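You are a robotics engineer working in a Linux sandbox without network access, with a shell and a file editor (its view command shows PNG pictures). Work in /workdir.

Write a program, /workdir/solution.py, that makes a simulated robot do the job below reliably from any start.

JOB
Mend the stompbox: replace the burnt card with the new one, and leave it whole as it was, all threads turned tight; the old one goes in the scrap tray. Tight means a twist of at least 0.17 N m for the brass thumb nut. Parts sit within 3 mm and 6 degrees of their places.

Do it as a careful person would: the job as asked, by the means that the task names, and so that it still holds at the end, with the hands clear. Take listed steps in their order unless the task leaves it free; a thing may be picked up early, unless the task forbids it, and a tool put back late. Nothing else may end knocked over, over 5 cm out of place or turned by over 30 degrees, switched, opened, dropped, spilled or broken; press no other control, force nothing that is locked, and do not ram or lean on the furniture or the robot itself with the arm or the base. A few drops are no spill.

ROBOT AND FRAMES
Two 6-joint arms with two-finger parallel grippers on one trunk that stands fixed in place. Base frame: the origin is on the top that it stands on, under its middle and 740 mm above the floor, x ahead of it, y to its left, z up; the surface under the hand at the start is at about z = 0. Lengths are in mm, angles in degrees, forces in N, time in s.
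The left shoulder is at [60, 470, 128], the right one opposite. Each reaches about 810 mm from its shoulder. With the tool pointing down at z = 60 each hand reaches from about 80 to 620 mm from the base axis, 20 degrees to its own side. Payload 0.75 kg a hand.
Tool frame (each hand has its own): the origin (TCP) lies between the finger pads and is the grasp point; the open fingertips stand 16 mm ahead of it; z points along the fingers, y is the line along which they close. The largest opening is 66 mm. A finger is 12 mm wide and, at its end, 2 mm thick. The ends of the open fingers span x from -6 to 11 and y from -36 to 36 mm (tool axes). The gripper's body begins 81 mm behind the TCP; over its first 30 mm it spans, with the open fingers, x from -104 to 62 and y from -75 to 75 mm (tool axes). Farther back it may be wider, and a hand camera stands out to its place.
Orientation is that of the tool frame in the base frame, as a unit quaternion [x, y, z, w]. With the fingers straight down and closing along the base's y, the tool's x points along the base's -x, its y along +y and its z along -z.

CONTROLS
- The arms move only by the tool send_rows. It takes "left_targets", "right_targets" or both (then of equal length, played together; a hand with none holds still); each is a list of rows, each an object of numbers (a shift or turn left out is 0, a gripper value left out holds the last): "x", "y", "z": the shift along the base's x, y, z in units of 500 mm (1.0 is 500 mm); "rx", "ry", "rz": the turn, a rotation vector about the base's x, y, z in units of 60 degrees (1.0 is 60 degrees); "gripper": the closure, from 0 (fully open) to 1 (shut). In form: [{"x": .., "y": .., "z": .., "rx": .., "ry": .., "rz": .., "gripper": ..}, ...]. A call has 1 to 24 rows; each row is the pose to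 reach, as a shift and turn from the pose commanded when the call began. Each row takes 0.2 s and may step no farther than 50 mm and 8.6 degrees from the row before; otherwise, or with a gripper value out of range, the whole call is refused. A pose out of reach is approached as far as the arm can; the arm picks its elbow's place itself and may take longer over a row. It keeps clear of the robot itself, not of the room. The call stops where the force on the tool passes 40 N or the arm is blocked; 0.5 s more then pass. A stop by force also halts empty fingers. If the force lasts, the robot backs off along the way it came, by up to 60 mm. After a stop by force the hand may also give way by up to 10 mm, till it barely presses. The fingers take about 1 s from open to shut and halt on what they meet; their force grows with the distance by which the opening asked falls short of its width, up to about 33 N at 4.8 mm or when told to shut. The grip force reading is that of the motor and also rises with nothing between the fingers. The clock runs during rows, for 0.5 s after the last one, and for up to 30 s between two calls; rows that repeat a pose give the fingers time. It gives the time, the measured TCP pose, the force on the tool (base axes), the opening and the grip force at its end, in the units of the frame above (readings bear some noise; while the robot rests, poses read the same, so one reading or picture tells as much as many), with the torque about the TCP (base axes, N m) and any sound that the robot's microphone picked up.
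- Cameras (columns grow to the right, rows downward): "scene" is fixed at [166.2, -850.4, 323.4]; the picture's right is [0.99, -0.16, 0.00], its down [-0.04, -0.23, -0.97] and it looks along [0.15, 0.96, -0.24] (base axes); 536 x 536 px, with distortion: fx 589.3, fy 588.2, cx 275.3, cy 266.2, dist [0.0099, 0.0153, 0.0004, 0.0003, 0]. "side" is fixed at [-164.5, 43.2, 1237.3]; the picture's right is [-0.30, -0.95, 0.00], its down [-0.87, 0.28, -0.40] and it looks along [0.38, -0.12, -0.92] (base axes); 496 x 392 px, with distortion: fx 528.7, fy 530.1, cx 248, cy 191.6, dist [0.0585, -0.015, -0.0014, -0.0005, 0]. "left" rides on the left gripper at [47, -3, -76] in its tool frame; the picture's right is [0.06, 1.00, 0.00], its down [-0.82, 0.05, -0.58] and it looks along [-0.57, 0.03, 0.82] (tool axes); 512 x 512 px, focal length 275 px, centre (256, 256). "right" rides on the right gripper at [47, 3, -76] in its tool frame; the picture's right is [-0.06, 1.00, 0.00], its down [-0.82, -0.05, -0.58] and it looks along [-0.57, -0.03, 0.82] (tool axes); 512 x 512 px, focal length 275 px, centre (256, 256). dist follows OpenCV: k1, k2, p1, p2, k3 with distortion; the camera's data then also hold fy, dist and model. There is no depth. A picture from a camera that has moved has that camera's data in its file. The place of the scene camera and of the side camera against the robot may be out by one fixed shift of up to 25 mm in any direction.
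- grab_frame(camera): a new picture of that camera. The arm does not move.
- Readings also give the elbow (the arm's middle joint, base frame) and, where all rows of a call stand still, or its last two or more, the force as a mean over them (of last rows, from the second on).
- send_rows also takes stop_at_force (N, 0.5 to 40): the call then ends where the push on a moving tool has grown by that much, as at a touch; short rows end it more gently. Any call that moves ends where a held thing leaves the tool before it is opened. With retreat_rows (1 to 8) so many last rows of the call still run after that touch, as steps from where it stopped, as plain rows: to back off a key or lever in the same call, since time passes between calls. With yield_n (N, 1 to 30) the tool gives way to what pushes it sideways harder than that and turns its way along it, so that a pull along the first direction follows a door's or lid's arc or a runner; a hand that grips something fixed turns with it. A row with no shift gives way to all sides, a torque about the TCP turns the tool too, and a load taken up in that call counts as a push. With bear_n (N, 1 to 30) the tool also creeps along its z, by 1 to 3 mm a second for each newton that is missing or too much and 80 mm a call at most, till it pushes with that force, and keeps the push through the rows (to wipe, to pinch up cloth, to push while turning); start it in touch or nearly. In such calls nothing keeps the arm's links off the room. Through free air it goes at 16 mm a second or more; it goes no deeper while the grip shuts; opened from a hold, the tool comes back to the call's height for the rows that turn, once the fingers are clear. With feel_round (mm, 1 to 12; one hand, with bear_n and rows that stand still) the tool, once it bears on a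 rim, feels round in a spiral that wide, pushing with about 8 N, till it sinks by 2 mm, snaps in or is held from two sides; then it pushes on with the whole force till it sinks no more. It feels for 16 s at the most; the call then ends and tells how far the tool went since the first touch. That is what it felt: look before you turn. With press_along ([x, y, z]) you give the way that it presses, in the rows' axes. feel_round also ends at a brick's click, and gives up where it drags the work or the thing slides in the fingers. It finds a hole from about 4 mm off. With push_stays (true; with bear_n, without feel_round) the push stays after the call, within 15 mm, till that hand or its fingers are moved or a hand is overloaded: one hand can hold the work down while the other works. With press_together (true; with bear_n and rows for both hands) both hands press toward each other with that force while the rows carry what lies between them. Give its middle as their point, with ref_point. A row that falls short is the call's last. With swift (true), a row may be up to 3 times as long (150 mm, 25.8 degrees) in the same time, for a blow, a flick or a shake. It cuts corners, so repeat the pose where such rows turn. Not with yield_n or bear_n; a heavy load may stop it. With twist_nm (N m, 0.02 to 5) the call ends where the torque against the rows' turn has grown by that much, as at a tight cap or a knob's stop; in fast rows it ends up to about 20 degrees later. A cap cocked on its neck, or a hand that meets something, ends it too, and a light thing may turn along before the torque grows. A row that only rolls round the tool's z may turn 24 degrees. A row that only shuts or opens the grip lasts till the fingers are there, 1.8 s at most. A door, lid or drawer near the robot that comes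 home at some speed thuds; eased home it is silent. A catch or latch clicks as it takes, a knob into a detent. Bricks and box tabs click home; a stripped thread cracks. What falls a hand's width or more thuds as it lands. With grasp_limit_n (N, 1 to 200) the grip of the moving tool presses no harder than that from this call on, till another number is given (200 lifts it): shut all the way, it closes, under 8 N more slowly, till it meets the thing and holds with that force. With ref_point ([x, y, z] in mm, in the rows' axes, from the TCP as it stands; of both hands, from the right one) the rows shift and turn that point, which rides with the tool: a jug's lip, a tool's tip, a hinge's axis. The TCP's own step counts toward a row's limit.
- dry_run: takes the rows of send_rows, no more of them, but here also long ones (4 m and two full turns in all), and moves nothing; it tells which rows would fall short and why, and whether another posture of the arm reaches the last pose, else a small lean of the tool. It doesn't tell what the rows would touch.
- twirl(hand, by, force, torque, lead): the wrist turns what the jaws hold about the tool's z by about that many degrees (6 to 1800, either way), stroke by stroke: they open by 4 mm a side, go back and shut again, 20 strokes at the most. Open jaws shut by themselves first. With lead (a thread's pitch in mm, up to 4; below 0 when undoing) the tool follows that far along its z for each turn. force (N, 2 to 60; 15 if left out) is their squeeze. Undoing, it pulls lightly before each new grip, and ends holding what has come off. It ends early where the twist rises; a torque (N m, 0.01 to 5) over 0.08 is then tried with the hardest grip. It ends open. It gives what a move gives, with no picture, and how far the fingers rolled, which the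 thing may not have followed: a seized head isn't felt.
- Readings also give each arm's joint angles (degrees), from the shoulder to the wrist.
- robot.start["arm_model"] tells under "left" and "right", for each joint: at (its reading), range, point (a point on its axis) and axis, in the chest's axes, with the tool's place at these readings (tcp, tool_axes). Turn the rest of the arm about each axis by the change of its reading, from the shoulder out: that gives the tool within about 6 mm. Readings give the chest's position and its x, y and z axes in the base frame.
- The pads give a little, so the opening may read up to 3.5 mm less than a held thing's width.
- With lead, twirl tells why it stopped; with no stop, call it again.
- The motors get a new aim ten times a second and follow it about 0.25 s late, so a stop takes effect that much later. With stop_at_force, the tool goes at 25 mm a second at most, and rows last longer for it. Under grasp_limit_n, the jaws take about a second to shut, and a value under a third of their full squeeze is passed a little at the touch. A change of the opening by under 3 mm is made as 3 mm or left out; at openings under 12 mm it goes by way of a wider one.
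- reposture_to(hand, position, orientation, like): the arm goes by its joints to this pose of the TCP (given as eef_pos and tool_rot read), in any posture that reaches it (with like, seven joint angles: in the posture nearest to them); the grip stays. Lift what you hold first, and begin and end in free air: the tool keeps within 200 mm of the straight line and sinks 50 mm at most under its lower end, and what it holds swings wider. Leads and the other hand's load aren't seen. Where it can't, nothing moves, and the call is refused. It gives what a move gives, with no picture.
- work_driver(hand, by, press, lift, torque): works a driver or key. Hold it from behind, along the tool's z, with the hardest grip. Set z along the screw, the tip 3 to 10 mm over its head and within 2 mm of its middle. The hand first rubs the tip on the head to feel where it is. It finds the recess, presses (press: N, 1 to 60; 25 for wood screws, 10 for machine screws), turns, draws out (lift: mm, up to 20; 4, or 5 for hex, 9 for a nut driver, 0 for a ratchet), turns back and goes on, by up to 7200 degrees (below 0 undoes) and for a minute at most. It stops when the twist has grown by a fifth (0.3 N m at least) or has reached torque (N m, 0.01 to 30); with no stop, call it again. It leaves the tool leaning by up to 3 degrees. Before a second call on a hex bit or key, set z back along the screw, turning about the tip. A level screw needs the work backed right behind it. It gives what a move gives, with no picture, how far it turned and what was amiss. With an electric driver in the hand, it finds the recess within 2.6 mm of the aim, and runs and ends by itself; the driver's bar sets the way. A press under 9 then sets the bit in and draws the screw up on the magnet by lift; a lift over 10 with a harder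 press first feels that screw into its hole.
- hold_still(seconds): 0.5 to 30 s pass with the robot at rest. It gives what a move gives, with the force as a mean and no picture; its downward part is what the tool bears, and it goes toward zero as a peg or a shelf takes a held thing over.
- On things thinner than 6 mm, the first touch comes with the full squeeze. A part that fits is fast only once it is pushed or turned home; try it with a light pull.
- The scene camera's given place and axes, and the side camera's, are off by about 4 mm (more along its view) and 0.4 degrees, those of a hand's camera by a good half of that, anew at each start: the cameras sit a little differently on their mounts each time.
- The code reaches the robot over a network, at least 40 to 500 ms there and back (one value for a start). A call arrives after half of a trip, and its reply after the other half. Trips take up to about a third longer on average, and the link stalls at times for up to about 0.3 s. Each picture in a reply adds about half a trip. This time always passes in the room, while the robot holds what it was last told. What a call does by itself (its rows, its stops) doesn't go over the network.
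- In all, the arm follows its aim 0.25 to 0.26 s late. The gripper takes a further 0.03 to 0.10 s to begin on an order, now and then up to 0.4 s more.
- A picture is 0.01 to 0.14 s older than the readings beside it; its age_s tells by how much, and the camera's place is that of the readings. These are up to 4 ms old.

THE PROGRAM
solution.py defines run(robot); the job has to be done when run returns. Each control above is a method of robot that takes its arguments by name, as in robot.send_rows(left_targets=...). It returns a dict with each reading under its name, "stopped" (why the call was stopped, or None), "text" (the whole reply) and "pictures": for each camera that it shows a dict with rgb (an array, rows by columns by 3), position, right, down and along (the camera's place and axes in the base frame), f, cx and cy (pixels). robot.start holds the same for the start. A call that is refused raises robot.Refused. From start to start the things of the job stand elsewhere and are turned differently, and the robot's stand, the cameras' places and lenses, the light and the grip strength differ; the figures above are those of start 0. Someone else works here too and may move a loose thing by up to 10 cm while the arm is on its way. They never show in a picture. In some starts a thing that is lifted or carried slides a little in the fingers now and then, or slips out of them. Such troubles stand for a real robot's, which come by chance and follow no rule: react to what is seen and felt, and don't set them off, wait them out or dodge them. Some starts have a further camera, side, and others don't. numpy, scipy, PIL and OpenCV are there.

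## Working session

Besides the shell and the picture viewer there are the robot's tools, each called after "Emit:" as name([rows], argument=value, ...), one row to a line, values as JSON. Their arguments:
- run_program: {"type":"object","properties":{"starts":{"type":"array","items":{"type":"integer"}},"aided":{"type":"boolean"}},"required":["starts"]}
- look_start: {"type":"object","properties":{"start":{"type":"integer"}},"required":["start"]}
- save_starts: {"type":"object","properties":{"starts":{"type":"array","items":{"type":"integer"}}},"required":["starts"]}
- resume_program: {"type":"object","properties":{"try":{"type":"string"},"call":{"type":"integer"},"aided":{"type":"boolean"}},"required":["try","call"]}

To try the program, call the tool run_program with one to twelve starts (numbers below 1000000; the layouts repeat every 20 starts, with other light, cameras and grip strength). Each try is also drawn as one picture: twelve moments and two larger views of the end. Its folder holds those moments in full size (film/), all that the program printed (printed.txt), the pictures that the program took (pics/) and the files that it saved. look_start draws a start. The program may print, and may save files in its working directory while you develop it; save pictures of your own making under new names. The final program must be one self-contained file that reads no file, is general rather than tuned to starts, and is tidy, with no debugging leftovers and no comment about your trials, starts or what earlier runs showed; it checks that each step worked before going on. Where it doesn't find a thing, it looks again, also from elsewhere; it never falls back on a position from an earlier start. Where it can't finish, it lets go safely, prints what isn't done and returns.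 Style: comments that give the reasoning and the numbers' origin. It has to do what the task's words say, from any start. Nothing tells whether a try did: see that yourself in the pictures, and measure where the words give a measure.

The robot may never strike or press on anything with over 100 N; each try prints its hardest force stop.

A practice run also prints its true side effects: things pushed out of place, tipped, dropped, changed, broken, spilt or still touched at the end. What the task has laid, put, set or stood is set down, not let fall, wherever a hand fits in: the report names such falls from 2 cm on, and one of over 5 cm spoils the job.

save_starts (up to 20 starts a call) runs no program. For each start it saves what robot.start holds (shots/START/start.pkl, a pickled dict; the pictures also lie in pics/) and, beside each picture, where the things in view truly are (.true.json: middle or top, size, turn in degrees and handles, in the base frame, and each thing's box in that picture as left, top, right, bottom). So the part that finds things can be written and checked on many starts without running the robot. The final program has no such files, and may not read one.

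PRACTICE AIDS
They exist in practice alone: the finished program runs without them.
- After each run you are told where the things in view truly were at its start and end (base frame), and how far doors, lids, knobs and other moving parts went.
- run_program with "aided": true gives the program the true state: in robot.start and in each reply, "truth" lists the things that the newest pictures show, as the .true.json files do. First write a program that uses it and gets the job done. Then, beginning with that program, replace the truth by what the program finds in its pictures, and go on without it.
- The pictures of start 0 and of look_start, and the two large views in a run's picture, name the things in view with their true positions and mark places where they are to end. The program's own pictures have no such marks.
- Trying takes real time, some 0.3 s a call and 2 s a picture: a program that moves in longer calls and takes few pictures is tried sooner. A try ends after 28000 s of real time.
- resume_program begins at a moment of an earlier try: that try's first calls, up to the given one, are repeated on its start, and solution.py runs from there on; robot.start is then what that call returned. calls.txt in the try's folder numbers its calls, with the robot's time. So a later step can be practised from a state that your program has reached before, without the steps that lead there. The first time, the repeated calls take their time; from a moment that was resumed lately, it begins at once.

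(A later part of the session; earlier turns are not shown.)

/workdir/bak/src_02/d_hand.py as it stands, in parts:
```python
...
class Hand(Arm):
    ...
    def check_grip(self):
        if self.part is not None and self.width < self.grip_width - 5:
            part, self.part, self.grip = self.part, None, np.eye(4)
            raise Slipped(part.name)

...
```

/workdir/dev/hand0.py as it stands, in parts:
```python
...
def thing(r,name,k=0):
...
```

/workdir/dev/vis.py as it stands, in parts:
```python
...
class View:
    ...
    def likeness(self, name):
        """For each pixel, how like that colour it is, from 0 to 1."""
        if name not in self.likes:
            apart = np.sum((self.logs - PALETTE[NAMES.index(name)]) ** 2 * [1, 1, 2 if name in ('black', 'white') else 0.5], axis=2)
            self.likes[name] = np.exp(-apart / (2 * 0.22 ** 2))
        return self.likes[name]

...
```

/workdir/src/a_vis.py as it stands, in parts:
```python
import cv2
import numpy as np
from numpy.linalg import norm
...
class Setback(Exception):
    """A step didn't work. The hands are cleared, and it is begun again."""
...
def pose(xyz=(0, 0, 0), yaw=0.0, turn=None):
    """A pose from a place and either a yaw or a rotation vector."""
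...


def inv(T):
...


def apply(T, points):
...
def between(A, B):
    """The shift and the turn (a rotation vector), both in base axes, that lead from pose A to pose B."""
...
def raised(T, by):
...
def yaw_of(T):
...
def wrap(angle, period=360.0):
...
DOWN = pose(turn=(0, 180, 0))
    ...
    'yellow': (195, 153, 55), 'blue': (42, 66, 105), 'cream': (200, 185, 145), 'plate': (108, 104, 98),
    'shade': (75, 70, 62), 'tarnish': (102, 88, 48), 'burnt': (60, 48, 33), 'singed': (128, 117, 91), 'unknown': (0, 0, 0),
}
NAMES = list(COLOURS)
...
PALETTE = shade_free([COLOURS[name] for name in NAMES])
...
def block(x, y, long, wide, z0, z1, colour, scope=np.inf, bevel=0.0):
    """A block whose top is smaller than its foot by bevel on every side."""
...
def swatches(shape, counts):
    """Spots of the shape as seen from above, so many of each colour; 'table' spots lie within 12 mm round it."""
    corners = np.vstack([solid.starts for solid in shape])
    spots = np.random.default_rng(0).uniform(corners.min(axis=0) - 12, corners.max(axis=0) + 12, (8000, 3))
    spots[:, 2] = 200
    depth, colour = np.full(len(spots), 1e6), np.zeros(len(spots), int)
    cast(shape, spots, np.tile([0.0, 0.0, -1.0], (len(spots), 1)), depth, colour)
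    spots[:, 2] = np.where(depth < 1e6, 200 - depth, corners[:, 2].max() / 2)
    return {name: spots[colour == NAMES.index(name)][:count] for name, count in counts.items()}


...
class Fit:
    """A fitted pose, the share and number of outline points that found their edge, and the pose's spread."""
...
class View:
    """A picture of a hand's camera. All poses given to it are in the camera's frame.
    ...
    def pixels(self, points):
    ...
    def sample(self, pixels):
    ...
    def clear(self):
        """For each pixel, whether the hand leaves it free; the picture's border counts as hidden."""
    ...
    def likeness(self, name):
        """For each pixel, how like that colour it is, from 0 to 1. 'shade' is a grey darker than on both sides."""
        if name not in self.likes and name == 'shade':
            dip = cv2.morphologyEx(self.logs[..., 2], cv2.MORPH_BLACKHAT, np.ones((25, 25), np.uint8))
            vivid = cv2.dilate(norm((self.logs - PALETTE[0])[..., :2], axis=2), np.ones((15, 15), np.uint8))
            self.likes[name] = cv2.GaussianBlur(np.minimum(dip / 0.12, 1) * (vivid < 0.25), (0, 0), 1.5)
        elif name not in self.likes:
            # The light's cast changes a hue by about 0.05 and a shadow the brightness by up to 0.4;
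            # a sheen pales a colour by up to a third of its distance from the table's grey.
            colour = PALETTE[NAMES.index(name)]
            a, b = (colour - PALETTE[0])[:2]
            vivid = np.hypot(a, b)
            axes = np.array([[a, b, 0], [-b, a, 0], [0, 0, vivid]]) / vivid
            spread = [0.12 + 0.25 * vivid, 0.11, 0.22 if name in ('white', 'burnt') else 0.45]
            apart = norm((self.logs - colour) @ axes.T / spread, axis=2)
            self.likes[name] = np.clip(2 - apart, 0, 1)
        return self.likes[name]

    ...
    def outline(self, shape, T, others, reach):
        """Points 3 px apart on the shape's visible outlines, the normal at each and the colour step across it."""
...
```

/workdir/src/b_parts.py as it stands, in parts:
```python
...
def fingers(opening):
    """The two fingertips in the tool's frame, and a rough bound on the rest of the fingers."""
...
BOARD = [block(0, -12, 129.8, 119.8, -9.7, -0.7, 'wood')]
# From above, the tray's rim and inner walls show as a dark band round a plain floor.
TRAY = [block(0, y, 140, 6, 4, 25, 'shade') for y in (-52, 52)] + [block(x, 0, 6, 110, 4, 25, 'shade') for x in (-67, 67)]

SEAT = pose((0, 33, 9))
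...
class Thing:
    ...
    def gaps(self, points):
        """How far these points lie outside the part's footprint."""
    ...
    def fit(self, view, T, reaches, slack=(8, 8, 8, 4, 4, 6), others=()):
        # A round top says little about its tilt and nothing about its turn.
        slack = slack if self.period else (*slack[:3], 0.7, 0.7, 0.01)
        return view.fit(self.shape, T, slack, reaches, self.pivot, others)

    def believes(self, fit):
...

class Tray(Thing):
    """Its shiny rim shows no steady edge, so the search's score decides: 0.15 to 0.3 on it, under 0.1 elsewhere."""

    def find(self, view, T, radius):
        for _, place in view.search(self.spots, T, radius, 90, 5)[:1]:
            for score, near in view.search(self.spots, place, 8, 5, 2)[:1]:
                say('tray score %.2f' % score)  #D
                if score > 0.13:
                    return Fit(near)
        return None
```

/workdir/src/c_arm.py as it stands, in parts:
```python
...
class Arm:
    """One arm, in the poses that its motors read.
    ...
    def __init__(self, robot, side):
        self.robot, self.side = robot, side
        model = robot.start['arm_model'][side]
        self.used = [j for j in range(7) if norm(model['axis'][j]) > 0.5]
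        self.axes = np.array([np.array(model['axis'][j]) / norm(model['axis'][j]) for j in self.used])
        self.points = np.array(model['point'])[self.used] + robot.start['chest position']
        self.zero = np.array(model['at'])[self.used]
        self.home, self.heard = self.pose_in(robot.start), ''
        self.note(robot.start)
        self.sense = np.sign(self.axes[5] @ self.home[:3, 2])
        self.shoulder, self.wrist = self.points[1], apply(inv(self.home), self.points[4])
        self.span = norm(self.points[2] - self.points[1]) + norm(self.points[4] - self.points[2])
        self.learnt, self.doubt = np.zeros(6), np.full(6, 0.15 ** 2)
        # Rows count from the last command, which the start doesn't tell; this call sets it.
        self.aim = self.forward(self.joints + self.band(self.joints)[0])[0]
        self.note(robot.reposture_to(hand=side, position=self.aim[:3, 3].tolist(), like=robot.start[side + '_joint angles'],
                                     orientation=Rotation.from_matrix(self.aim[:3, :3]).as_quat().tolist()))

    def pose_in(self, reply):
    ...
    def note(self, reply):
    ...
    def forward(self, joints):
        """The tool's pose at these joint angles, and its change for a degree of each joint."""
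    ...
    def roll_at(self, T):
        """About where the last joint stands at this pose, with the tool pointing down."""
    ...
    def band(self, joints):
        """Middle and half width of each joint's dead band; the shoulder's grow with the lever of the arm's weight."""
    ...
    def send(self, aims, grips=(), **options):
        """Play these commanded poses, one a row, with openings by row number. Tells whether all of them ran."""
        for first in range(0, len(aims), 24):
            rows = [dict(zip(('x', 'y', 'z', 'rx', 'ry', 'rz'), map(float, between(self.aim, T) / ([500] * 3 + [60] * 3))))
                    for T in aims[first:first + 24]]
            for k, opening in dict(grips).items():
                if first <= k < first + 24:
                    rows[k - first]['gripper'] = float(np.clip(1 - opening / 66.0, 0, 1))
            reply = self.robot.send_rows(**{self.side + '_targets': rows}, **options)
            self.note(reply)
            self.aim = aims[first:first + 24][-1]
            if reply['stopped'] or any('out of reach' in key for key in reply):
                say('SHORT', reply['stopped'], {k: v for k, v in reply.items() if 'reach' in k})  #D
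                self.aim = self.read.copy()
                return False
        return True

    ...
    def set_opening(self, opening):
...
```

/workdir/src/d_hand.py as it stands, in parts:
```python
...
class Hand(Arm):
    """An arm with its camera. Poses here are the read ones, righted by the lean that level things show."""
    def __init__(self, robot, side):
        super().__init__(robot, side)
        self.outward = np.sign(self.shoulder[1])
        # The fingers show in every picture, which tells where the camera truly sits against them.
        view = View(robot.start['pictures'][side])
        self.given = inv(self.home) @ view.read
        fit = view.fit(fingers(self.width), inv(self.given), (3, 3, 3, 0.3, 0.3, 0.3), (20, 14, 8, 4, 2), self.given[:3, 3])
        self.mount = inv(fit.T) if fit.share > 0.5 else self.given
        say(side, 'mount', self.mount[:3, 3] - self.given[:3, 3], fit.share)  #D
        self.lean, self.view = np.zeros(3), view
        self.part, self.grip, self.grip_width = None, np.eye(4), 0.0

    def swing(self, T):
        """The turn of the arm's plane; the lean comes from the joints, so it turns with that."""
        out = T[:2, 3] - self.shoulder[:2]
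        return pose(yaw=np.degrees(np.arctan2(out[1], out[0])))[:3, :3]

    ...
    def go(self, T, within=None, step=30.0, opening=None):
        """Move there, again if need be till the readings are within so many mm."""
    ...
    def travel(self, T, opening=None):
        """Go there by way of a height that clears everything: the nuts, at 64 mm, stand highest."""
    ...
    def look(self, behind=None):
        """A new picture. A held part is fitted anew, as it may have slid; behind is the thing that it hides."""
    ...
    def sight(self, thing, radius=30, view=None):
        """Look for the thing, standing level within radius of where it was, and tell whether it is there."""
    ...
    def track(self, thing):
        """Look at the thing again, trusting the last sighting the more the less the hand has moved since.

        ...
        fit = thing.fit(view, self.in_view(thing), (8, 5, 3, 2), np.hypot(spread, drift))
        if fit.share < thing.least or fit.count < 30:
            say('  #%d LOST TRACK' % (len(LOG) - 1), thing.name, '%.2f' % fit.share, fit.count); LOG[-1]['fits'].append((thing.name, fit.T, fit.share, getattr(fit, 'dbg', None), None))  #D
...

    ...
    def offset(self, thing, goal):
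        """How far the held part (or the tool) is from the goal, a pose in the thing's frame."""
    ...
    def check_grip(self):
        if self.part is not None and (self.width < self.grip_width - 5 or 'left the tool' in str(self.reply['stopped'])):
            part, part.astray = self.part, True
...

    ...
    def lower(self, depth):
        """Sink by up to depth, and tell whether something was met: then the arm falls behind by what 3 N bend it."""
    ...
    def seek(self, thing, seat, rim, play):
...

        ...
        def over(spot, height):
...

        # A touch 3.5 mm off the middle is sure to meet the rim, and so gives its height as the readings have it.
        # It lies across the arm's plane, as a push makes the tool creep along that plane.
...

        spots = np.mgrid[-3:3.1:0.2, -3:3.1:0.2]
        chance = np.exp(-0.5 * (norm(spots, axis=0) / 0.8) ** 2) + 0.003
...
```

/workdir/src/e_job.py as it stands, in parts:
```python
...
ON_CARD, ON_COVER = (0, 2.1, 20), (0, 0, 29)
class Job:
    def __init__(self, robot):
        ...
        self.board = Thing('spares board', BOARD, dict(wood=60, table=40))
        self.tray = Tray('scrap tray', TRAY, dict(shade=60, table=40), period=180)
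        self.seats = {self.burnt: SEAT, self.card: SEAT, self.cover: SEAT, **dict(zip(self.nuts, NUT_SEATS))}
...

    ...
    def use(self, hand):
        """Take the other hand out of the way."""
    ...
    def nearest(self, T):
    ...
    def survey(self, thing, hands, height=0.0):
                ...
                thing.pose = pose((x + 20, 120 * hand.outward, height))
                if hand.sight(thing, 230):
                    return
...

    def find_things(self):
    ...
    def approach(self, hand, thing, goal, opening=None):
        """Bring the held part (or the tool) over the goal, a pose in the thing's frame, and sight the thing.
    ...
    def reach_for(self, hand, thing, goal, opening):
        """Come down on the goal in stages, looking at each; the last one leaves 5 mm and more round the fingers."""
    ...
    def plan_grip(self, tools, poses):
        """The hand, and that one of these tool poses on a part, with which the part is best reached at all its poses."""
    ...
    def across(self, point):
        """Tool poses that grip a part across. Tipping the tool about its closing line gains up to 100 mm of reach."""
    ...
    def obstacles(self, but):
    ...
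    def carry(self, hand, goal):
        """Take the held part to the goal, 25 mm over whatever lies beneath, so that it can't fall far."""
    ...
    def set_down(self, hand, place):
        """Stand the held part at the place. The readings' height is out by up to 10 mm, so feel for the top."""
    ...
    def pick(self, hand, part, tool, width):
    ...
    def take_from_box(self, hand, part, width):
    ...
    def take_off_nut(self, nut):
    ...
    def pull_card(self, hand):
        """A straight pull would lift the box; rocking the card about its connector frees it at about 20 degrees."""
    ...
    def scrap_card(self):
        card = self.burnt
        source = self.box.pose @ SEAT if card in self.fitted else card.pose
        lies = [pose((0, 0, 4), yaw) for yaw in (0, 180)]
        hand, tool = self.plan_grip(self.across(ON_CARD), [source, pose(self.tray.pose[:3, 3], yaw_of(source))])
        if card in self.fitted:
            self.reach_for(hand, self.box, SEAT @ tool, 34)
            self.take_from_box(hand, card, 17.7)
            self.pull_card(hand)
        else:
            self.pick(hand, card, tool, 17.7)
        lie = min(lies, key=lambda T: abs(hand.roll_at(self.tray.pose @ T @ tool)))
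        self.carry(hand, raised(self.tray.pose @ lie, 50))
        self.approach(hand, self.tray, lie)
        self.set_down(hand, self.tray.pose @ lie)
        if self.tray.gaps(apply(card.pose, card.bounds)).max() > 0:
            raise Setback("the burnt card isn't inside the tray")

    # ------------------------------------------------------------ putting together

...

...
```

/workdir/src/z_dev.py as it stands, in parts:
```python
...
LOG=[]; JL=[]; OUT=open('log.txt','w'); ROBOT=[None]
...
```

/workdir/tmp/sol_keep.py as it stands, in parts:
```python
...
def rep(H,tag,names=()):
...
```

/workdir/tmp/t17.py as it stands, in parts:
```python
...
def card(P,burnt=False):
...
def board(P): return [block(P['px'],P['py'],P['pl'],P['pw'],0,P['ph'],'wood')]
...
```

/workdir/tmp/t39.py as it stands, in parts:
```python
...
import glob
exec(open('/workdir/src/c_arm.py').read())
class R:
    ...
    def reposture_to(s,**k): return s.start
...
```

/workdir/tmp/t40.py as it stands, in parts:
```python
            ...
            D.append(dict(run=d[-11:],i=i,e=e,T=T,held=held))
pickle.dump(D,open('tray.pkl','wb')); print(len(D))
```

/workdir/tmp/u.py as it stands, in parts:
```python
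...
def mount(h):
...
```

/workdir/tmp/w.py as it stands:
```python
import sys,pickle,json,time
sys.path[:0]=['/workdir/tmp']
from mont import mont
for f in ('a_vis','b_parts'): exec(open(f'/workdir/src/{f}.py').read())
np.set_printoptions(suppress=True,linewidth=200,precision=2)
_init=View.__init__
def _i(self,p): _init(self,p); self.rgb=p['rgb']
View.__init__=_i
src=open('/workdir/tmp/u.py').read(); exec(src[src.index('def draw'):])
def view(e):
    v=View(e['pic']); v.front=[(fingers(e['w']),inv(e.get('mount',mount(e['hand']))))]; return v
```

```bash
cd /workdir; cp -r src bak/src_04; python - <<'E'
import re
def sub(f,a,b,n=1):
    s=open(f).read(); assert s.count(a)>=1,(f,a); open(f,'w').write(s.replace(a,b) if n==0 else s.replace(a,b,n))
A,B,C,D,J=['src/'+x for x in ('a_vis.py','b_parts.py','c_arm.py','d_hand.py','e_job.py')]
# --- stop
sub(C,'''        # Rows count from the last command, which the start doesn't tell; this call sets it.
        self.aim = self.forward(self.joints + self.band(self.joints)[0])[0]
        self.note(robot.reposture_to(hand=side, position=self.aim[:3, 3].tolist(), like=robot.start[side + '_joint angles'],
                                     orientation=Rotation.from_matrix(self.aim[:3, :3]).as_quat().tolist()))
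''','''        self.settle()

    def settle(self):
        """Rows count from the last command, which neither the start nor a stop tells. Set it to stay in place."""
        self.aim = self.forward(self.joints + self.band(self.joints)[0])[0]
        with suppress(self.robot.Refused):
            self.note(self.robot.reposture_to(
                hand=self.side, position=self.aim[:3, 3].tolist(), like=self.reply[self.side + '_joint angles'],
                orientation=Rotation.from_matrix(self.aim[:3, :3]).as_quat().tolist()))
            rep(self, 'settled')  #D
''')
sub(C,"self.aim = self.read.copy()\n","self.settle()\n")
sub(A,"import cv2\n","from contextlib import suppress\nfrom itertools import product\n\nimport cv2\n")
sub(D," and (self.width < self.grip_width - 5 or 'left the tool' in str(self.reply['stopped'])):"," and self.width < self.grip_width - 5:")
# --- mount
s=open(D).read(); a=s.index("        # The fingers show in every"); b=s.index("        self.lean, self.view")
s=s[:a]+'''        view = View(robot.start['pictures'][side])
        self.given = self.mount = inv(self.home) @ view.read
        self.mount_worth = 1.0
        self.calibrate(view)
'''+s[b:]
s=s.replace('''    def swing(self, T):''','''    def calibrate(self, view):
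        """Find where the camera truly sits against the fingers, if this picture shows them better than any before.

        The dark openings in the fingers have edges too, so the fit with the plainest step in brightness wins.
        """
        shape, view.front = fingers(self.width), []
        for shift in product((-3, 0, 3), (-3, 0, 3), (-5, 0, 5)):
            fit = view.fit(shape, inv(pose(shift) @ self.given), (3, 3, 3, 0.3, 0.3, 0.3), (10, 6, 4, 2), self.given[:3, 3])
            if fit.count > 50:
                points, normal, _ = view.outline(shape, fit.T, (), 2)
                at = view.pixels(apply(fit.T, points))[None]
                step = (view.sample(at + 1.5 * normal) - view.sample(at - 1.5 * normal)).mean(axis=2)
                worth = fit.share + np.clip((step - 15) / 40, 0, 1).mean()
                if worth > self.mount_worth:
                    self.mount, self.mount_worth = inv(fit.T), worth
        view.front = [(shape, inv(self.mount))]
        say(self.side, 'mount', self.mount[:3, 3] - self.given[:3, 3], '%.2f' % self.mount_worth)  #D

    def swing(self, T):''')
s=s.replace("if fit.share < thing.least or fit.count < 30:","if fit.share < 0.45 or fit.count < 30:")
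a=s.index("        # A touch 3.5 mm off"); b=s.index("        spots = np.mgrid")
s=s[:a]+'''        # The first touch gives the rim's height as the readings have it. A nut sinks too little to tell whether it
        # is in, so it is put 3.5 mm off: across the arm's plane, as a push makes the tool creep along that plane.
        aside = thing.pose[:3, :3].T @ self.swing(self.read)[:, 1] * (0 if self.part.period else 3.5)
        self.go(over(aside[:2], rim + 6), within=1.0, step=8)
        touched = self.lower(rim + 10)
        felt = self.offset(thing, seat)[2]
        say('   rim felt at %.1f of' % felt, rim, self.offset(thing, seat))  #D
        if touched and self.part.period and felt < rim / 2:
            return rim - felt
        if not touched or abs(felt - rim) > 6:
            raise Setback(f"the {self.part.name} didn't meet its seat at the height that the pictures gave")
        if not self.part.period:
            # The picture fixed the nut's direction from the camera; the touch fixes how far off it is.
            ray = apply(self.grip, self.part.high * [0, 0, 1]) - self.mount[:3, 3]
            self.grip, felt = pose(ray / ray[2] * (felt - rim)) @ self.grip, rim

'''+s[b:]
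open(D,'w').write(s)
sub(J,'''                if hand.sight(thing, 230):''','''                view = hand.look()
                hand.calibrate(view)
                if hand.sight(thing, 230, view):''')
# --- alias
sub(B,'''        return view.fit(self.shape, T, slack, reaches, self.pivot, others)
''','''        fit = view.fit(self.shape, T, slack, reaches, self.pivot, others)
        if self.vented and 0.4 < fit.share < 0.9:
            # The cover's vents are 8 mm apart, and a fit can lock on to them one out.
            shifted = [view.fit(self.shape, fit.T @ pose((x, 0, 0)), slack, (5, 3, 2), self.pivot, others) for x in (-8, 8)]
            fit = max([fit, *shifted], key=lambda other: other.share)
        return fit
''')
sub(B,'''        corners = np.vstack([solid.starts for solid in shape])
        self.low''','''        self.vented = sum(NAMES[solid.colour] == 'black' for solid in shape) >= 7
        corners = np.vstack([solid.starts for solid in shape])
        self.low''')
# --- tray
s=open(B).read(); a=s.index('class Tray')
s=s[:a]+'''class Tray(Thing):
    """Its shiny walls have no steady colour, so it is known by four straight, sharp edges round a plain grey floor."""

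    def find(self, view, T, radius):
        reach = 2 * (radius // 2) + 90
        y, x = np.mgrid[-reach:reach + 1:2, -reach:reach + 1:2]
        at = view.pixels(apply(T, np.dstack([x, y, np.full_like(x, 25)]))).astype(np.float32)
        # A plan of the rim's plane, at 2 mm a pixel.
        logs, free = (cv2.remap(np.float32(image), at, None, cv2.INTER_LINEAR) for image in (view.logs, view.clear()))
        free = cv2.erode(np.float32(free > 0.9), np.ones((7, 7)))
        vivid = cv2.dilate(np.float32(norm((logs - PALETTE[0])[..., :2], axis=2) > 0.25), np.ones((3, 3)))
        slope = np.dstack([cv2.Sobel(logs[..., 2], -1, *order) for order in ((1, 0), (0, 1))]) / 0.15
        busy = np.maximum(vivid, np.clip(norm(slope, axis=2) - 0.5, 0, 1))

        def mean(image, turn, xs, ys, least):
            kernel = np.zeros((91, 91), np.float32)
            kernel[tuple(np.rint(45 + np.array(list(product(xs, ys))) @ turn.T / 2).astype(int).T[::-1])] = 1
            total, seen = (cv2.filter2D(np.float32(part), -1, kernel / kernel.sum()) for part in (image * free, free))
            return total / np.maximum(seen, least)

        scores = []
        for yaw in range(0, 180, 4):
            turn = pose(yaw=yaw)[:2, :2]
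            steep = np.abs(slope @ turn)
            edges = cv2.dilate(np.clip(steep - 2 * steep[..., ::-1] - 0.5, 0, 1), np.ones((3, 3))) * (1 - vivid[..., None])
            scores.append((mean(edges[..., 0], turn, (-69, 69), range(-45, 46), 0.7)
                           + mean(edges[..., 1], turn, range(-60, 61), (-54, 54), 0.7)) / 2
                          - mean(busy, turn, range(-44, 45, 2), range(-30, 31, 2), 0.3))
        scores = np.array(scores) * (np.hypot(x, y) <= radius)
        k, row, column = np.unravel_index(scores.argmax(), scores.shape)
        say('tray score %.2f' % scores.max())  #D
        # The tray scores 0.7 to 1, the leaflet's panels and the box's plate up to 0.5.
        return Fit(T @ pose((x[row, column], y[row, column], 0), wrap(4 * k, 180))) if scores.max() > 0.6 else None
'''
s=s.replace('''# From above, the tray's rim and inner walls show as a dark band round a plain floor.
TRAY = [block(0, y, 140, 6, 4, 25, 'shade') for y in (-52, 52)] + [block(x, 0, 6, 110, 4, 25, 'shade') for x in (-67, 67)]
''','''TRAY = [block(0, y, 140, 6, 0, 25, 'unknown') for y in (-52, 52)] + [block(0, 0, 140, 110, 0, 4, 'table')]
TRAY += [block(x, 0, 6, 110, 0, 25, 'unknown') for x in (-67, 67)]
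''')
open(B,'w').write(s)
sub(J,"TRAY, dict(shade=60, table=40), period","TRAY, {}, period")
s=open(A).read(); a=s.index('''        """For each pixel, how like'''); b=s.index("            # The light's cast")
s=s[:a]+'''        """For each pixel, how like that colour it is, from 0 to 1."""
        if name not in self.likes:
'''+s[b:]
s=s.replace("'shade': (75, 70, 62), ","")
open(A,'w').write(s)
E
cat > tmp/t41.py <<'E'
from w import *
D=pickle.load(open('tray.pkl','rb')); S=[]
def say(s): S.append(float(s.split()[-1]))
tr=Tray('t',TRAY,{},180); R=[]
for d in D:
    e=d['e']
    if d['held'] or (e['hand']=='left' and d['i']!=1): continue
    cam=e['tool']@e['mount']; v=view(e); c=e['tool'][:2,3]+[20,0]
    t=time.time(); f=tr.find(v,inv(cam)@pose((*c,0)),230); t=time.time()-t
    m=f and between(d['T'],cam@f.T)
    print(d['run'],d['i'],e['hand'][0],S[-1],f and (m[:2].round(),round(wrap(yaw_of(cam@f.T)-yaw_of(d['T']),180))),'%.1f'%t,end=' | ')
E
cd tmp; python t41.py | sed 's/array//g; s/_start/_/g'
```

```text
Traceback (most recent call last):
  File "/workdir/tmp/t41.py", line 9, in <module>
    t=time.time(); f=tr.find(v,inv(cam)@pose((*c,0)),230); t=time.time()-t
                     ~~~~~~~^^^^^^^^^^^^^^^^^^^^^^^^^^^^^
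  File "<string>", line 137, in find
NameError: name 'say' is not defined
```

```bash
cd /workdir/tmp; sed -i 's/^tr=Tray/import builtins; builtins.say=say\ntr=Tray/' t41.py; python t41.py | sed 's/array//g; s/_start/_/g; s/0[0-9][0-9]_//g; s/[][()]//g'
```

```text
/0 1 l 0.36 None 1.2 | /0 3 r 0.81 10.,  2., 1 1.2 | /1 1 l 0.36 None 1.2 | /1 2 r 0.9 18.,  4., 0 1.4 | 10 1 l 0.38 None 1.3 | 10 4 r 0.91 -14.,   3., -6 1.4 | 10 5 r 0.76 -20.,  -4., -2 1.3 | 10 7 r 0.92 -14.,   3., -6 1.3 | 11 1 l 0.4 None 1.3 | 11 2 r 0.92 -8., -5., 0 1.2 | 12 1 l 0.39 None 1.4 | 12 2 r 0.94 -16.,  12., 3 1.3 | 12 30 r 0.52 None 1.4 | 12 32 r 0.54 None 1.3 | 12 34 r 0.54 None 1.4 | 12 36 r 0.54 None 1.4 | 12 38 r 0.55 None 1.4 | /2 1 l 0.32 None 1.3 | /2 4 r 0.92  7., 11., 2 1.4 | /2 5 r 0.95  1., 15., 2 1.3 | /2 6 r 0.9 9., 3., 6 1.4 | /2 7 r 0.92 2., 5., 2 1.3 | /3 1 l 0.38 None 1.3 | /3 4 r 0.95 -16.,  -6., 0 1.4 | /4 1 l 0.38 None 1.4 | /4 4 r 0.95 -3., -6., -6 1.3 | /4 6 r 0.94 -4., -5., -6 1.3 | /4 25 r 0.43 None 1.4 | /5 1 l 0.37 None 1.4 | /5 2 r 0.93  6., 15., -2 1.3 | /5 23 r 0.43 None 1.4 | /6 1 l 0.37 None 1.3 | /6 2 r 0.99 14., 11., 5 1.4 | /7 1 l 0.37 None 1.3 | /7 3 r 0.94  18., -14., 1 1.4 | /8 1 l 0.38 None 1.3 | /8 2 r 0.94  9., -5., 4 1.4 | 10 1 l 0.46 None 1.3 | 10 2 r 0.92 -15.,   4., -6 1.3 | /3 1 l 0.37 None 1.3 | /3 2 r 0.95 -15.,  -6., 0 1.4 | /0 1 l 0.37 None 1.3 | /0 2 r 0.78 10., -0., 1 1.4 | 12 1 l 0.39 None 1.3 | 12 2 r 0.94 -17.,  12., 3 1.3 | 13 1 l 0.38 None 1.3 | 13 2 r 0.94 -21., -10., -3 1.2 | 14 1 l 0.44 None 1.2 | 14 2 r 0.97 -3., 14., 2 1.2 | 15 1 l 0.44 None 1.3 | 15 2 r 0.87 13.,  8., 5 1.3 | 17 1 l 0.4 None 1.3 | 17 3 r 0.95  -5., -10., 1 1.3 | /2 1 l 0.34 None 1.3 | /2 3 r 0.92  6., 10., 2 1.3 | /4 1 l 0.37 None 1.3 | /4 3 r 0.94 -4., -6., -2 1.3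 | /5 1 l 0.37 None 1.3 | /5 2 r 0.92  4., 15., -2 1.3 | /6 1 l 0.38 None 1.4 | /6 2 r 0.99 14., 11., 5 1.4 | 
```

```bash
cd /workdir; python - <<'E'
def sub(f,a,b,n=1):
    s=open(f).read(); assert s.count(a)>=1,(f,a); open(f,'w').write(s.replace(a,b) if n==0 else s.replace(a,b,n))
A,B,C,D,J=['src/'+x for x in ('a_vis.py','b_parts.py','c_arm.py','d_hand.py','e_job.py')]
s=open(J).read(); a=s.index("        source = self.box.pose @ SEAT if card"); b=s.index("    # ------------------------------------------------------------ putting together")
s=s[:a]+'''        source = self.box.pose @ SEAT if card in self.fitted else card.pose
        hand, tool = self.plan_grip(self.across(ON_CARD), [source, pose(self.tray.pose[:3, 3], yaw_of(source))])
        # The held card would hide the tray, so that is measured first.
        lie = min((pose((0, 0, 4), yaw) for yaw in (0, 180)), key=lambda T: abs(hand.roll_at(self.tray.pose @ T @ tool)))
        self.tray.pose = self.tray.pose @ pose(yaw=yaw_of(lie))
        self.approach(hand, self.tray, pose((-60, 0, 0), yaw=0) @ tool if tool[0, 0] > 0 else pose((60, 0, 0)) @ tool, 66)
        if card in self.fitted:
            self.reach_for(hand, self.box, SEAT @ tool, 34)
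            self.take_from_box(hand, card, 17.7)
            self.pull_card(hand)
        else:
            self.pick(hand, card, tool, 17.7)
        self.set_down(hand, raised(self.tray.pose, 4))
        if self.tray.gaps(apply(card.pose, card.bounds)).max() > 0:
            raise Setback("the burnt card isn't inside the tray")

'''+s[b:]
open(J,'w').write(s)
E
cat >> src/z_dev.py <<'E'

# artificial drops: DROP(part, nth hold) -> bool
STATE=dict(n=0,t=None,rng=None,done=0)
_hold,_send=Hand.hold,Arm.send
def hold(self,part,width):
    _hold(self,part,width); STATE['n']+=1
    if STATE['rng'] is None: STATE['rng']=np.random.default_rng(int(abs(ROBOT[0].start['left_eef_pos'][0]*977+ROBOT[0].start['pictures']['left']['rgb'].mean()*1000))+SEED)
    STATE['t']=STATE['rng'].uniform(0,11) if DROP(part,STATE) else None; STATE['z']=self.read[2,3]; STATE['t0']=None
def send(self,aims,grips=(),**o):
    if STATE['t'] is not None and getattr(self,'part',None) is not None and not grips:
        if STATE['t0'] is None and aims[-1][2,3]>self.aim[2,3]+10: STATE['t0']=ROBOT[0].t()
        if STATE['t0'] is not None and self.read[2,3]>STATE['z']-100:
            k=max(3,int((STATE['t0']+STATE['t']-ROBOT[0].t()-0.3)/0.2))
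            if k<len(aims)+2:
                k=min(k,len(aims)-1); STATE['t']=None; STATE['done']+=1
                _send(self,aims[:k+2],{k:min(self.width+10,66)}); say('DROPPED',self.part.name,'from',(self.tool()@self.grip)[:3,3])
                _send(self,[self.aim],{0:0}); self.settle(); return False
    return _send(self,aims,grips,**o)
Hand.hold,Arm.send=hold,send
E
cat > src/x_exp.py <<'E'


def experiment(job): pass
SEED=0
def DROP(part,S): return part.name!='cover' or ROBOT[0].start['left_eef_pos'][0]*10%2<1
def collect(job,part):
    x,y=part.pose[:2,3]; hand=job.use(job.nearest(part.pose)); views=[]
    hand.set_opening(min(hand.width+14,66))
    for dy in (-60,60):
        hand.travel(pose((min(x+40,420),y+dy,210))@DOWN,66); hand.look(); views.append(len(LOG)-1)
    hand.sight(job.box,45)
    tr=[t for t in LOG[-1]['truth'] if t['name'].endswith(part.name) and 'centre' in t and not any(norm(np.array(t['centre'][:2])-o.pose[:2,3])<12 for o in job.nuts if o is not part and o.pose is not None and part in job.nuts)]
    tr=[t for t in tr if not(part in job.nuts and t['centre'][2]==55 and t['tilt']==0 and len(tr)>1)]
    if not tr: say('no truth'); return None
    t=min(tr,key=lambda t:norm(np.array(t['centre'][:2])-[x,y])); c=np.array(t['centre'])
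    for yaw in (0,70,-70):
        hand.travel(pose(c+[0,0,85],yaw)@pose((20,0,0))@DOWN); hand.look(); views.append(len(LOG)-1)
    say('SAMPLE',part.name,t['centre'],t['tilt'],t['yaw'],'in box',apply(inv(job.box.pose),c))
    SAMPLES.append(dict(name=part.name,truth=t,views=[LOG[i] for i in views],last=part.pose,box=job.box.pose,boxshape=[(s.low,s.high,NAMES[s.colour],s.scope) for s in job.box.shape],things=[(o.name,o.pose) for o in job.obstacles(part)]))
    pickle.dump(SAMPLES,open('samples.pkl','wb'))
    part.astray=False; part.pose=pose((*c[:2],0)); return apply(inv(job.box.pose),c)
SAMPLES=[]
def jrun(job):
    job.find_things()
    for part,step in ((job.nuts[0],lambda:job.take_off_nut(job.nuts[0])),(job.nuts[1],lambda:job.take_off_nut(job.nuts[1])),(job.cover,job.take_off_cover),(job.burnt,job.scrap_card),(job.card,job.fit_card)):
        try: step()
        except Setback as why:
            say('SETBACK',why)
            if not part.astray: return
            at=collect(job,part)
            if at is None or (part is job.cover and abs(at[0])<120 and -10<at[1]<90) or (part in job.nuts and at[2]>45 and at[1]>5):
                if part is job.cover or part is job.nuts[1] or at is None: break
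    if job.card.pose is job.board.pose:
        try:
            hand,tool=job.plan_grip(job.across(ON_CARD),[job.card.pose,job.box.pose@SEAT]); job.pick(hand,job.card,tool,17.7); hand.look(); job.carry(hand,job.box.pose@raised(SEAT,60)); hand.go(raised(hand.tool(),5))
        except Setback as why:
            if job.card.astray: collect(job,job.card)
Job.run=jrun
E
./build.sh dev
```

```text
1439 solution.py
```

Emit:
run_program(starts=[21,27,28,36,38,39], aided=true)

```text
start 21: the program ran to its end; ended at 337 s after 150 calls; force stops 0; side effects: none; picture: runs/034_start21/film.png
truly, at the start (base frame, mm): stompbox middle [396.0, 21.0, 29.0], turned -98.0 degrees; stompbox cover middle [428.0, 16.0, 28.0], turned -98.0 degrees; new card middle [353.0, 229.0, 22.0], turned -91.0 degrees; brass thumb nut middle [436.0, 72.0, 55.0], turned -98.0 degrees; brass thumb nut middle [421.0, -39.0, 55.0], turned -98.0 degrees; scrap tray top [348.0, -203.0, 4.0], turned -80.0 degrees; spares board middle [341.0, 229.0, 8.0], turned -91.0 degrees; scrap tray middle [348.0, -203.0, 13.0], turned -80.0 degrees; stompbox leaflet middle [616.0, 0.0, 133.0], turned -80.0 degrees; red synth plug middle [320.0, 456.0, 7.0], turned -90.0 degrees; red synth plug middle [320.0, 480.0, 7.0], turned -90.0 degrees; red synth lead middle [436.0, 468.0, 2.0]; blue synth plug middle [320.0, -481.0, 7.0], turned -90.0 degrees; blue synth lead middle [436.0, -468.0, 2.0]; yellow synth plug middle [320.0, 502.0, 7.0], turned -90.0 degrees
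truly, at the end (base frame, mm): stompbox middle [396.0, 21.0, 29.0], turned -98.0 degrees; stompbox cover middle [428.0, 16.0, 28.0], turned -98.0 degrees; new card middle [416.0, 135.0, 14.0], turned -119.0 degrees; brass thumb nut middle [456.0, 130.0, 9.0], turned 141.0 degrees; brass thumb nut middle [421.0, -39.0, 61.0], turned 127.0 degrees; scrap tray top [348.0, -203.0, 4.0], turned -80.0 degrees; spares board middle [340.0, 229.0, 8.0], turned -91.0 degrees; stompbox leaflet middle [616.0, 0.0, 133.0], turned -80.0 degrees; blue synth plug middle [320.0, -455.0, 7.0], turned -90.0 degrees; blue synth plug middle [320.0, -481.0, 7.0], turned -90.0 degrees; scrap tray middle [348.0, -203.0, 13.0], turned -80.0 degrees; green synth plug middle [320.0, -501.0, 7.0], turned -90.0 degrees; green synth plug middle [320.0, -527.0, 7.0], turned -90.0 degrees; white synth plug middle [320.0, -547.0, 7.0], turned -90.0 degrees; white synth plug middle [320.0, -573.0, 7.0], turned -90.0 degrees; blue synth lead middle [436.0, -468.0, 2.0]

start 27: the program ran to its end; ended at 504 s after 228 calls; force stops 0; side effects: none; picture: runs/034_start27/film.png
truly, at the start (base frame, mm): stompbox middle [179.0, 66.0, 29.0], turned -59.0 degrees; stompbox cover middle [207.0, 83.0, 28.0], turned -59.0 degrees; new card middle [263.0, 258.0, 22.0], turned -85.0 degrees; brass thumb nut middle [178.0, 131.0, 55.0], turned -59.0 degrees; brass thumb nut middle [236.0, 35.0, 55.0], turned -59.0 degrees; scrap tray top [242.0, -181.0, 4.0], turned -57.0 degrees; stompbox leaflet middle [521.0, 31.0, 133.0], turned -94.0 degrees; scrap tray middle [242.0, -181.0, 13.0], turned -57.0 degrees; spares board middle [251.0, 257.0, 8.0], turned -85.0 degrees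; red synth lead middle [336.0, 518.0, 2.0]; yellow synth lead middle [336.0, 564.0, 2.0]; red synth plug middle [220.0, 506.0, 7.0], turned -90.0 degrees; red synth plug middle [220.0, 530.0, 7.0], turned -90.0 degrees; yellow synth plug middle [220.0, 552.0, 7.0], turned -90.0 degrees; purple synth lead middle [336.0, 610.0, 2.0]; yellow synth plug middle [220.0, 577.0, 7.0], turned -90.0 degrees
truly, at the end (base frame, mm): stompbox middle [176.0, 57.0, 29.0], turned -58.0 degrees; stompbox cover middle [352.0, 78.0, 19.0], turned -81.0 degrees; new card middle [252.0, 222.0, 22.0], turned -76.0 degrees; brass thumb nut middle [146.0, 199.0, 9.0], turned -174.0 degrees; brass thumb nut middle [260.0, -22.0, 9.0], turned 174.0 degrees; burnt card middle [199.0, -4.0, 41.0], turned -33.0 degrees; scrap tray top [242.0, -181.0, 4.0], turned -57.0 degrees; spares board middle [251.0, 257.0, 8.0], turned -85.0 degrees; blue synth plug middle [220.0, -406.0, 7.0], turned -90.0 degrees; blue synth plug middle [220.0, -431.0, 7.0], turned -90.0 degrees; green synth plug middle [220.0, -452.0, 7.0], turned -90.0 degrees; scrap tray middle [242.0, -181.0, 13.0], turned -57.0 degrees; green synth plug middle [220.0, -477.0, 7.0], turned -90.0 degrees; white synth plug middle [220.0, -498.0, 7.0], turned -90.0 degrees; blue synth lead middle [336.0, -418.0, 2.0]; white synth plug middle [220.0, -523.0, 7.0], turned -90.0 degrees

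start 28: the program ran to its end; ended at 295 s after 134 calls; force stops 0; side effects: none; picture: runs/034_start28/film.png
truly, at the start (base frame, mm): stompbox middle [344.0, 72.0, 29.0], turned -139.0 degrees; stompbox cover middle [366.0, 47.0, 28.0], turned -139.0 degrees; new card middle [303.0, 274.0, 22.0], turned -109.0 degrees; brass thumb nut middle [408.0, 84.0, 55.0], turned -139.0 degrees; brass thumb nut middle [323.0, 10.0, 55.0], turned -139.0 degrees; scrap tray top [292.0, -156.0, 4.0], turned -80.0 degrees; scrap tray middle [292.0, -156.0, 13.0], turned -80.0 degrees; spares board middle [292.0, 278.0, 8.0], turned -109.0 degrees; stompbox leaflet middle [573.0, 29.0, 133.0], turned -91.0 degrees; red synth lead middle [386.0, 518.0, 2.0]; red synth plug middle [270.0, 505.0, 7.0], turned -90.0 degrees; red synth plug middle [270.0, 530.0, 7.0], turned -90.0 degrees; yellow synth lead middle [386.0, 564.0, 2.0]; yellow synth plug middle [270.0, 552.0, 7.0], turned -90.0 degrees; blue synth plug middle [270.0, -406.0, 7.0], turned -90.0 degrees; yellow synth plug middle [270.0, 576.0, 7.0], turned -90.0 degrees
truly, at the end (base frame, mm): stompbox middle [344.0, 73.0, 29.0], turned -139.0 degrees; stompbox cover middle [366.0, 47.0, 28.0], turned -139.0 degrees; new card middle [353.0, 92.0, 42.0], turned -140.0 degrees; brass thumb nut middle [409.0, 138.0, 9.0], turned 95.0 degrees; brass thumb nut middle [332.0, 28.0, 59.0], turned 174.0 degrees; scrap tray top [292.0, -156.0, 4.0], turned -80.0 degrees; stompbox leaflet middle [573.0, 29.0, 133.0], turned -91.0 degrees; blue synth plug middle [270.0, -406.0, 7.0], turned -90.0 degrees; blue synth plug middle [270.0, -431.0, 7.0], turned -90.0 degrees; green synth plug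 middle [270.0, -452.0, 7.0], turned -90.0 degrees; spares board middle [292.0, 278.0, 8.0], turned -109.0 degrees; green synth plug middle [270.0, -477.0, 7.0], turned -90.0 degrees; scrap tray middle [292.0, -156.0, 13.0], turned -80.0 degrees; white synth plug middle [270.0, -498.0, 7.0], turned -90.0 degrees; white synth plug middle [270.0, -523.0, 7.0], turned -90.0 degrees; blue synth lead middle [386.0, -418.0, 2.0]

start 36: the program ran to its end; ended at 387 s after 165 calls; force stops 0; side effects: none; picture: runs/034_start36/film.png
truly, at the start (base frame, mm): stompbox middle [186.0, 14.0, 29.0], turned -52.0 degrees; stompbox cover middle [211.0, 35.0, 28.0], turned -52.0 degrees; new card middle [294.0, 211.0, 22.0], turned -88.0 degrees; brass thumb nut middle [177.0, 79.0, 55.0], turned -52.0 degrees; brass thumb nut middle [246.0, -9.0, 55.0], turned -52.0 degrees; scrap tray top [307.0, -187.0, 4.0], turned -70.0 degrees; scrap tray middle [307.0, -187.0, 13.0], turned -70.0 degrees; spares board middle [282.0, 210.0, 8.0], turned -88.0 degrees; stompbox leaflet middle [573.0, 17.0, 133.0], turned -78.0 degrees; red synth plug middle [270.0, 455.0, 7.0], turned -90.0 degrees; red synth lead middle [386.0, 468.0, 2.0]; red synth plug middle [270.0, 480.0, 7.0], turned -90.0 degrees; blue synth plug middle [270.0, -456.0, 7.0], turned -90.0 degrees; blue synth lead middle [386.0, -468.0, 2.0]; yellow synth plug middle [270.0, 502.0, 7.0], turned -90.0 degrees; blue synth plug middle [270.0, -481.0, 7.0], turned -90.0 degrees
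truly, at the end (base frame, mm): stompbox middle [186.0, 14.0, 29.0], turned -52.0 degrees; stompbox cover middle [211.0, 35.0, 28.0], turned -52.0 degrees; new card middle [240.0, 93.0, 13.0], turned -63.0 degrees; brass thumb nut middle [177.0, 79.0, 61.0], turned -174.0 degrees; brass thumb nut middle [283.0, -27.0, 9.0], turned 173.0 degrees; scrap tray top [307.0, -187.0, 4.0], turned -70.0 degrees; spares board middle [282.0, 210.0, 8.0], turned -88.0 degrees; blue synth plug middle [270.0, -456.0, 7.0], turned -90.0 degrees; blue synth plug middle [270.0, -481.0, 7.0], turned -90.0 degrees; scrap tray middle [307.0, -187.0, 13.0], turned -70.0 degrees; green synth plug middle [270.0, -502.0, 7.0], turned -90.0 degrees; green synth plug middle [270.0, -527.0, 7.0], turned -90.0 degrees; white synth plug middle [270.0, -548.0, 7.0], turned -90.0 degrees; blue synth lead middle [386.0, -468.0, 2.0]; white synth plug middle [270.0, -573.0, 7.0], turned -90.0 degrees; stompbox leaflet middle [573.0, 17.0, 133.0], turned -78.0 degrees

start 38: the program ran to its end; ended at 340 s after 168 calls; force stops 0; side effects: none; picture: runs/034_start38/film.png
truly, at the start (base frame, mm): stompbox middle [223.0, -3.0, 29.0], turned -142.0 degrees; stompbox cover middle [243.0, -29.0, 28.0], turned -142.0 degrees; new card middle [306.0, 227.0, 22.0], turned -80.0 degrees; brass thumb nut middle [287.0, 5.0, 55.0], turned -142.0 degrees; brass thumb nut middle [199.0, -63.0, 55.0], turned -142.0 degrees; scrap tray top [313.0, -223.0, 4.0], turned -66.0 degrees; scrap tray middle [313.0, -223.0, 13.0], turned -66.0 degrees; spares board middle [294.0, 225.0, 8.0], turned -80.0 degrees; stompbox leaflet middle [566.0, 28.0, 133.0], turned -89.0 degrees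; blue synth plug middle [270.0, -456.0, 7.0], turned -90.0 degrees; blue synth lead middle [386.0, -468.0, 2.0]; blue synth plug middle [270.0, -481.0, 7.0], turned -90.0 degrees; green synth lead middle [386.0, -514.0, 2.0]; red synth plug middle [270.0, 455.0, 7.0], turned -90.0 degrees; red synth lead middle [386.0, 468.0, 2.0]; red synth plug middle [270.0, 480.0, 7.0], turned -90.0 degrees
truly, at the end (base frame, mm): stompbox middle [223.0, -3.0, 29.0], turned -142.0 degrees; stompbox cover middle [242.0, -31.0, 41.0], turned -142.0 degrees; new card middle [297.0, 176.0, 25.0], turned -96.0 degrees; brass thumb nut middle [317.0, 31.0, 9.0], turned 101.0 degrees; brass thumb nut middle [155.0, -110.0, 9.0], turned 89.0 degrees; scrap tray top [313.0, -223.0, 4.0], turned -66.0 degrees; spares board middle [294.0, 225.0, 8.0], turned -80.0 degrees; blue synth plug middle [270.0, -456.0, 7.0], turned -90.0 degrees; scrap tray middle [313.0, -223.0, 13.0], turned -66.0 degrees; blue synth plug middle [270.0, -481.0, 7.0], turned -90.0 degrees; green synth plug middle [270.0, -502.0, 7.0], turned -90.0 degrees; stompbox leaflet middle [566.0, 28.0, 133.0], turned -89.0 degrees; green synth plug middle [270.0, -527.0, 7.0], turned -90.0 degrees; white synth plug middle [270.0, -548.0, 7.0], turned -90.0 degrees; blue synth lead middle [386.0, -468.0, 2.0]; red synth plug middle [270.0, 455.0, 7.0], turned -90.0 degrees

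start 39: the program ran to its end; ended at 377 s after 173 calls; force stops 0; side effects: none; picture: runs/034_start39/film.png
truly, at the start (base frame, mm): stompbox middle [270.0, -26.0, 29.0], turned -105.0 degrees; stompbox cover middle [302.0, -35.0, 28.0], turned -105.0 degrees; new card middle [312.0, 208.0, 22.0], turned -118.0 degrees; brass thumb nut middle [316.0, 19.0, 55.0], turned -105.0 degrees; brass thumb nut middle [287.0, -89.0, 55.0], turned -105.0 degrees; scrap tray top [285.0, -206.0, 4.0], turned -92.0 degrees; scrap tray middle [285.0, -206.0, 13.0], turned -92.0 degrees; spares board middle [302.0, 214.0, 8.0], turned -118.0 degrees; stompbox leaflet middle [565.0, -8.0, 133.0], turned -89.0 degrees; blue synth plug middle [270.0, -456.0, 7.0], turned -90.0 degrees; red synth plug middle [270.0, 455.0, 7.0], turned -90.0 degrees; blue synth lead middle [386.0, -468.0, 2.0]; red synth lead middle [386.0, 468.0, 2.0]; red synth plug middle [270.0, 480.0, 7.0], turned -90.0 degrees; yellow synth plug middle [270.0, 502.0, 7.0], turned -90.0 degrees; green synth lead middle [386.0, -514.0, 2.0]
truly, at the end (base frame, mm): stompbox middle [271.0, -26.0, 29.0], turned -104.0 degrees; stompbox cover middle [302.0, -34.0, 28.0], turned -104.0 degrees; new card middle [304.0, 113.0, 17.0], turned -111.0 degrees; brass thumb nut middle [372.0, 85.0, 9.0], turned 130.0 degrees; brass thumb nut middle [383.0, -89.0, 9.0], turned 132.0 degrees; scrap tray top [285.0, -206.0, 4.0], turned -92.0 degrees; spares board middle [302.0, 214.0, 8.0], turned -118.0 degrees; blue synth plug middle [270.0, -456.0, 7.0], turned -90.0 degrees; scrap tray middle [285.0, -206.0, 13.0], turned -92.0 degrees; blue synth plug middle [270.0, -481.0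, 7.0], turned -90.0 degrees; stompbox leaflet middle [565.0, -8.0, 133.0], turned -89.0 degrees; green synth plug middle [270.0, -502.0, 7.0], turned -90.0 degrees; green synth plug middle [270.0, -527.0, 7.0], turned -90.0 degrees; white synth plug middle [270.0, -548.0, 7.0], turned -90.0 degrees; blue synth lead middle [386.0, -468.0, 2.0]; white synth plug middle [270.0, -573.0, 7.0], turned -90.0 degrees
```

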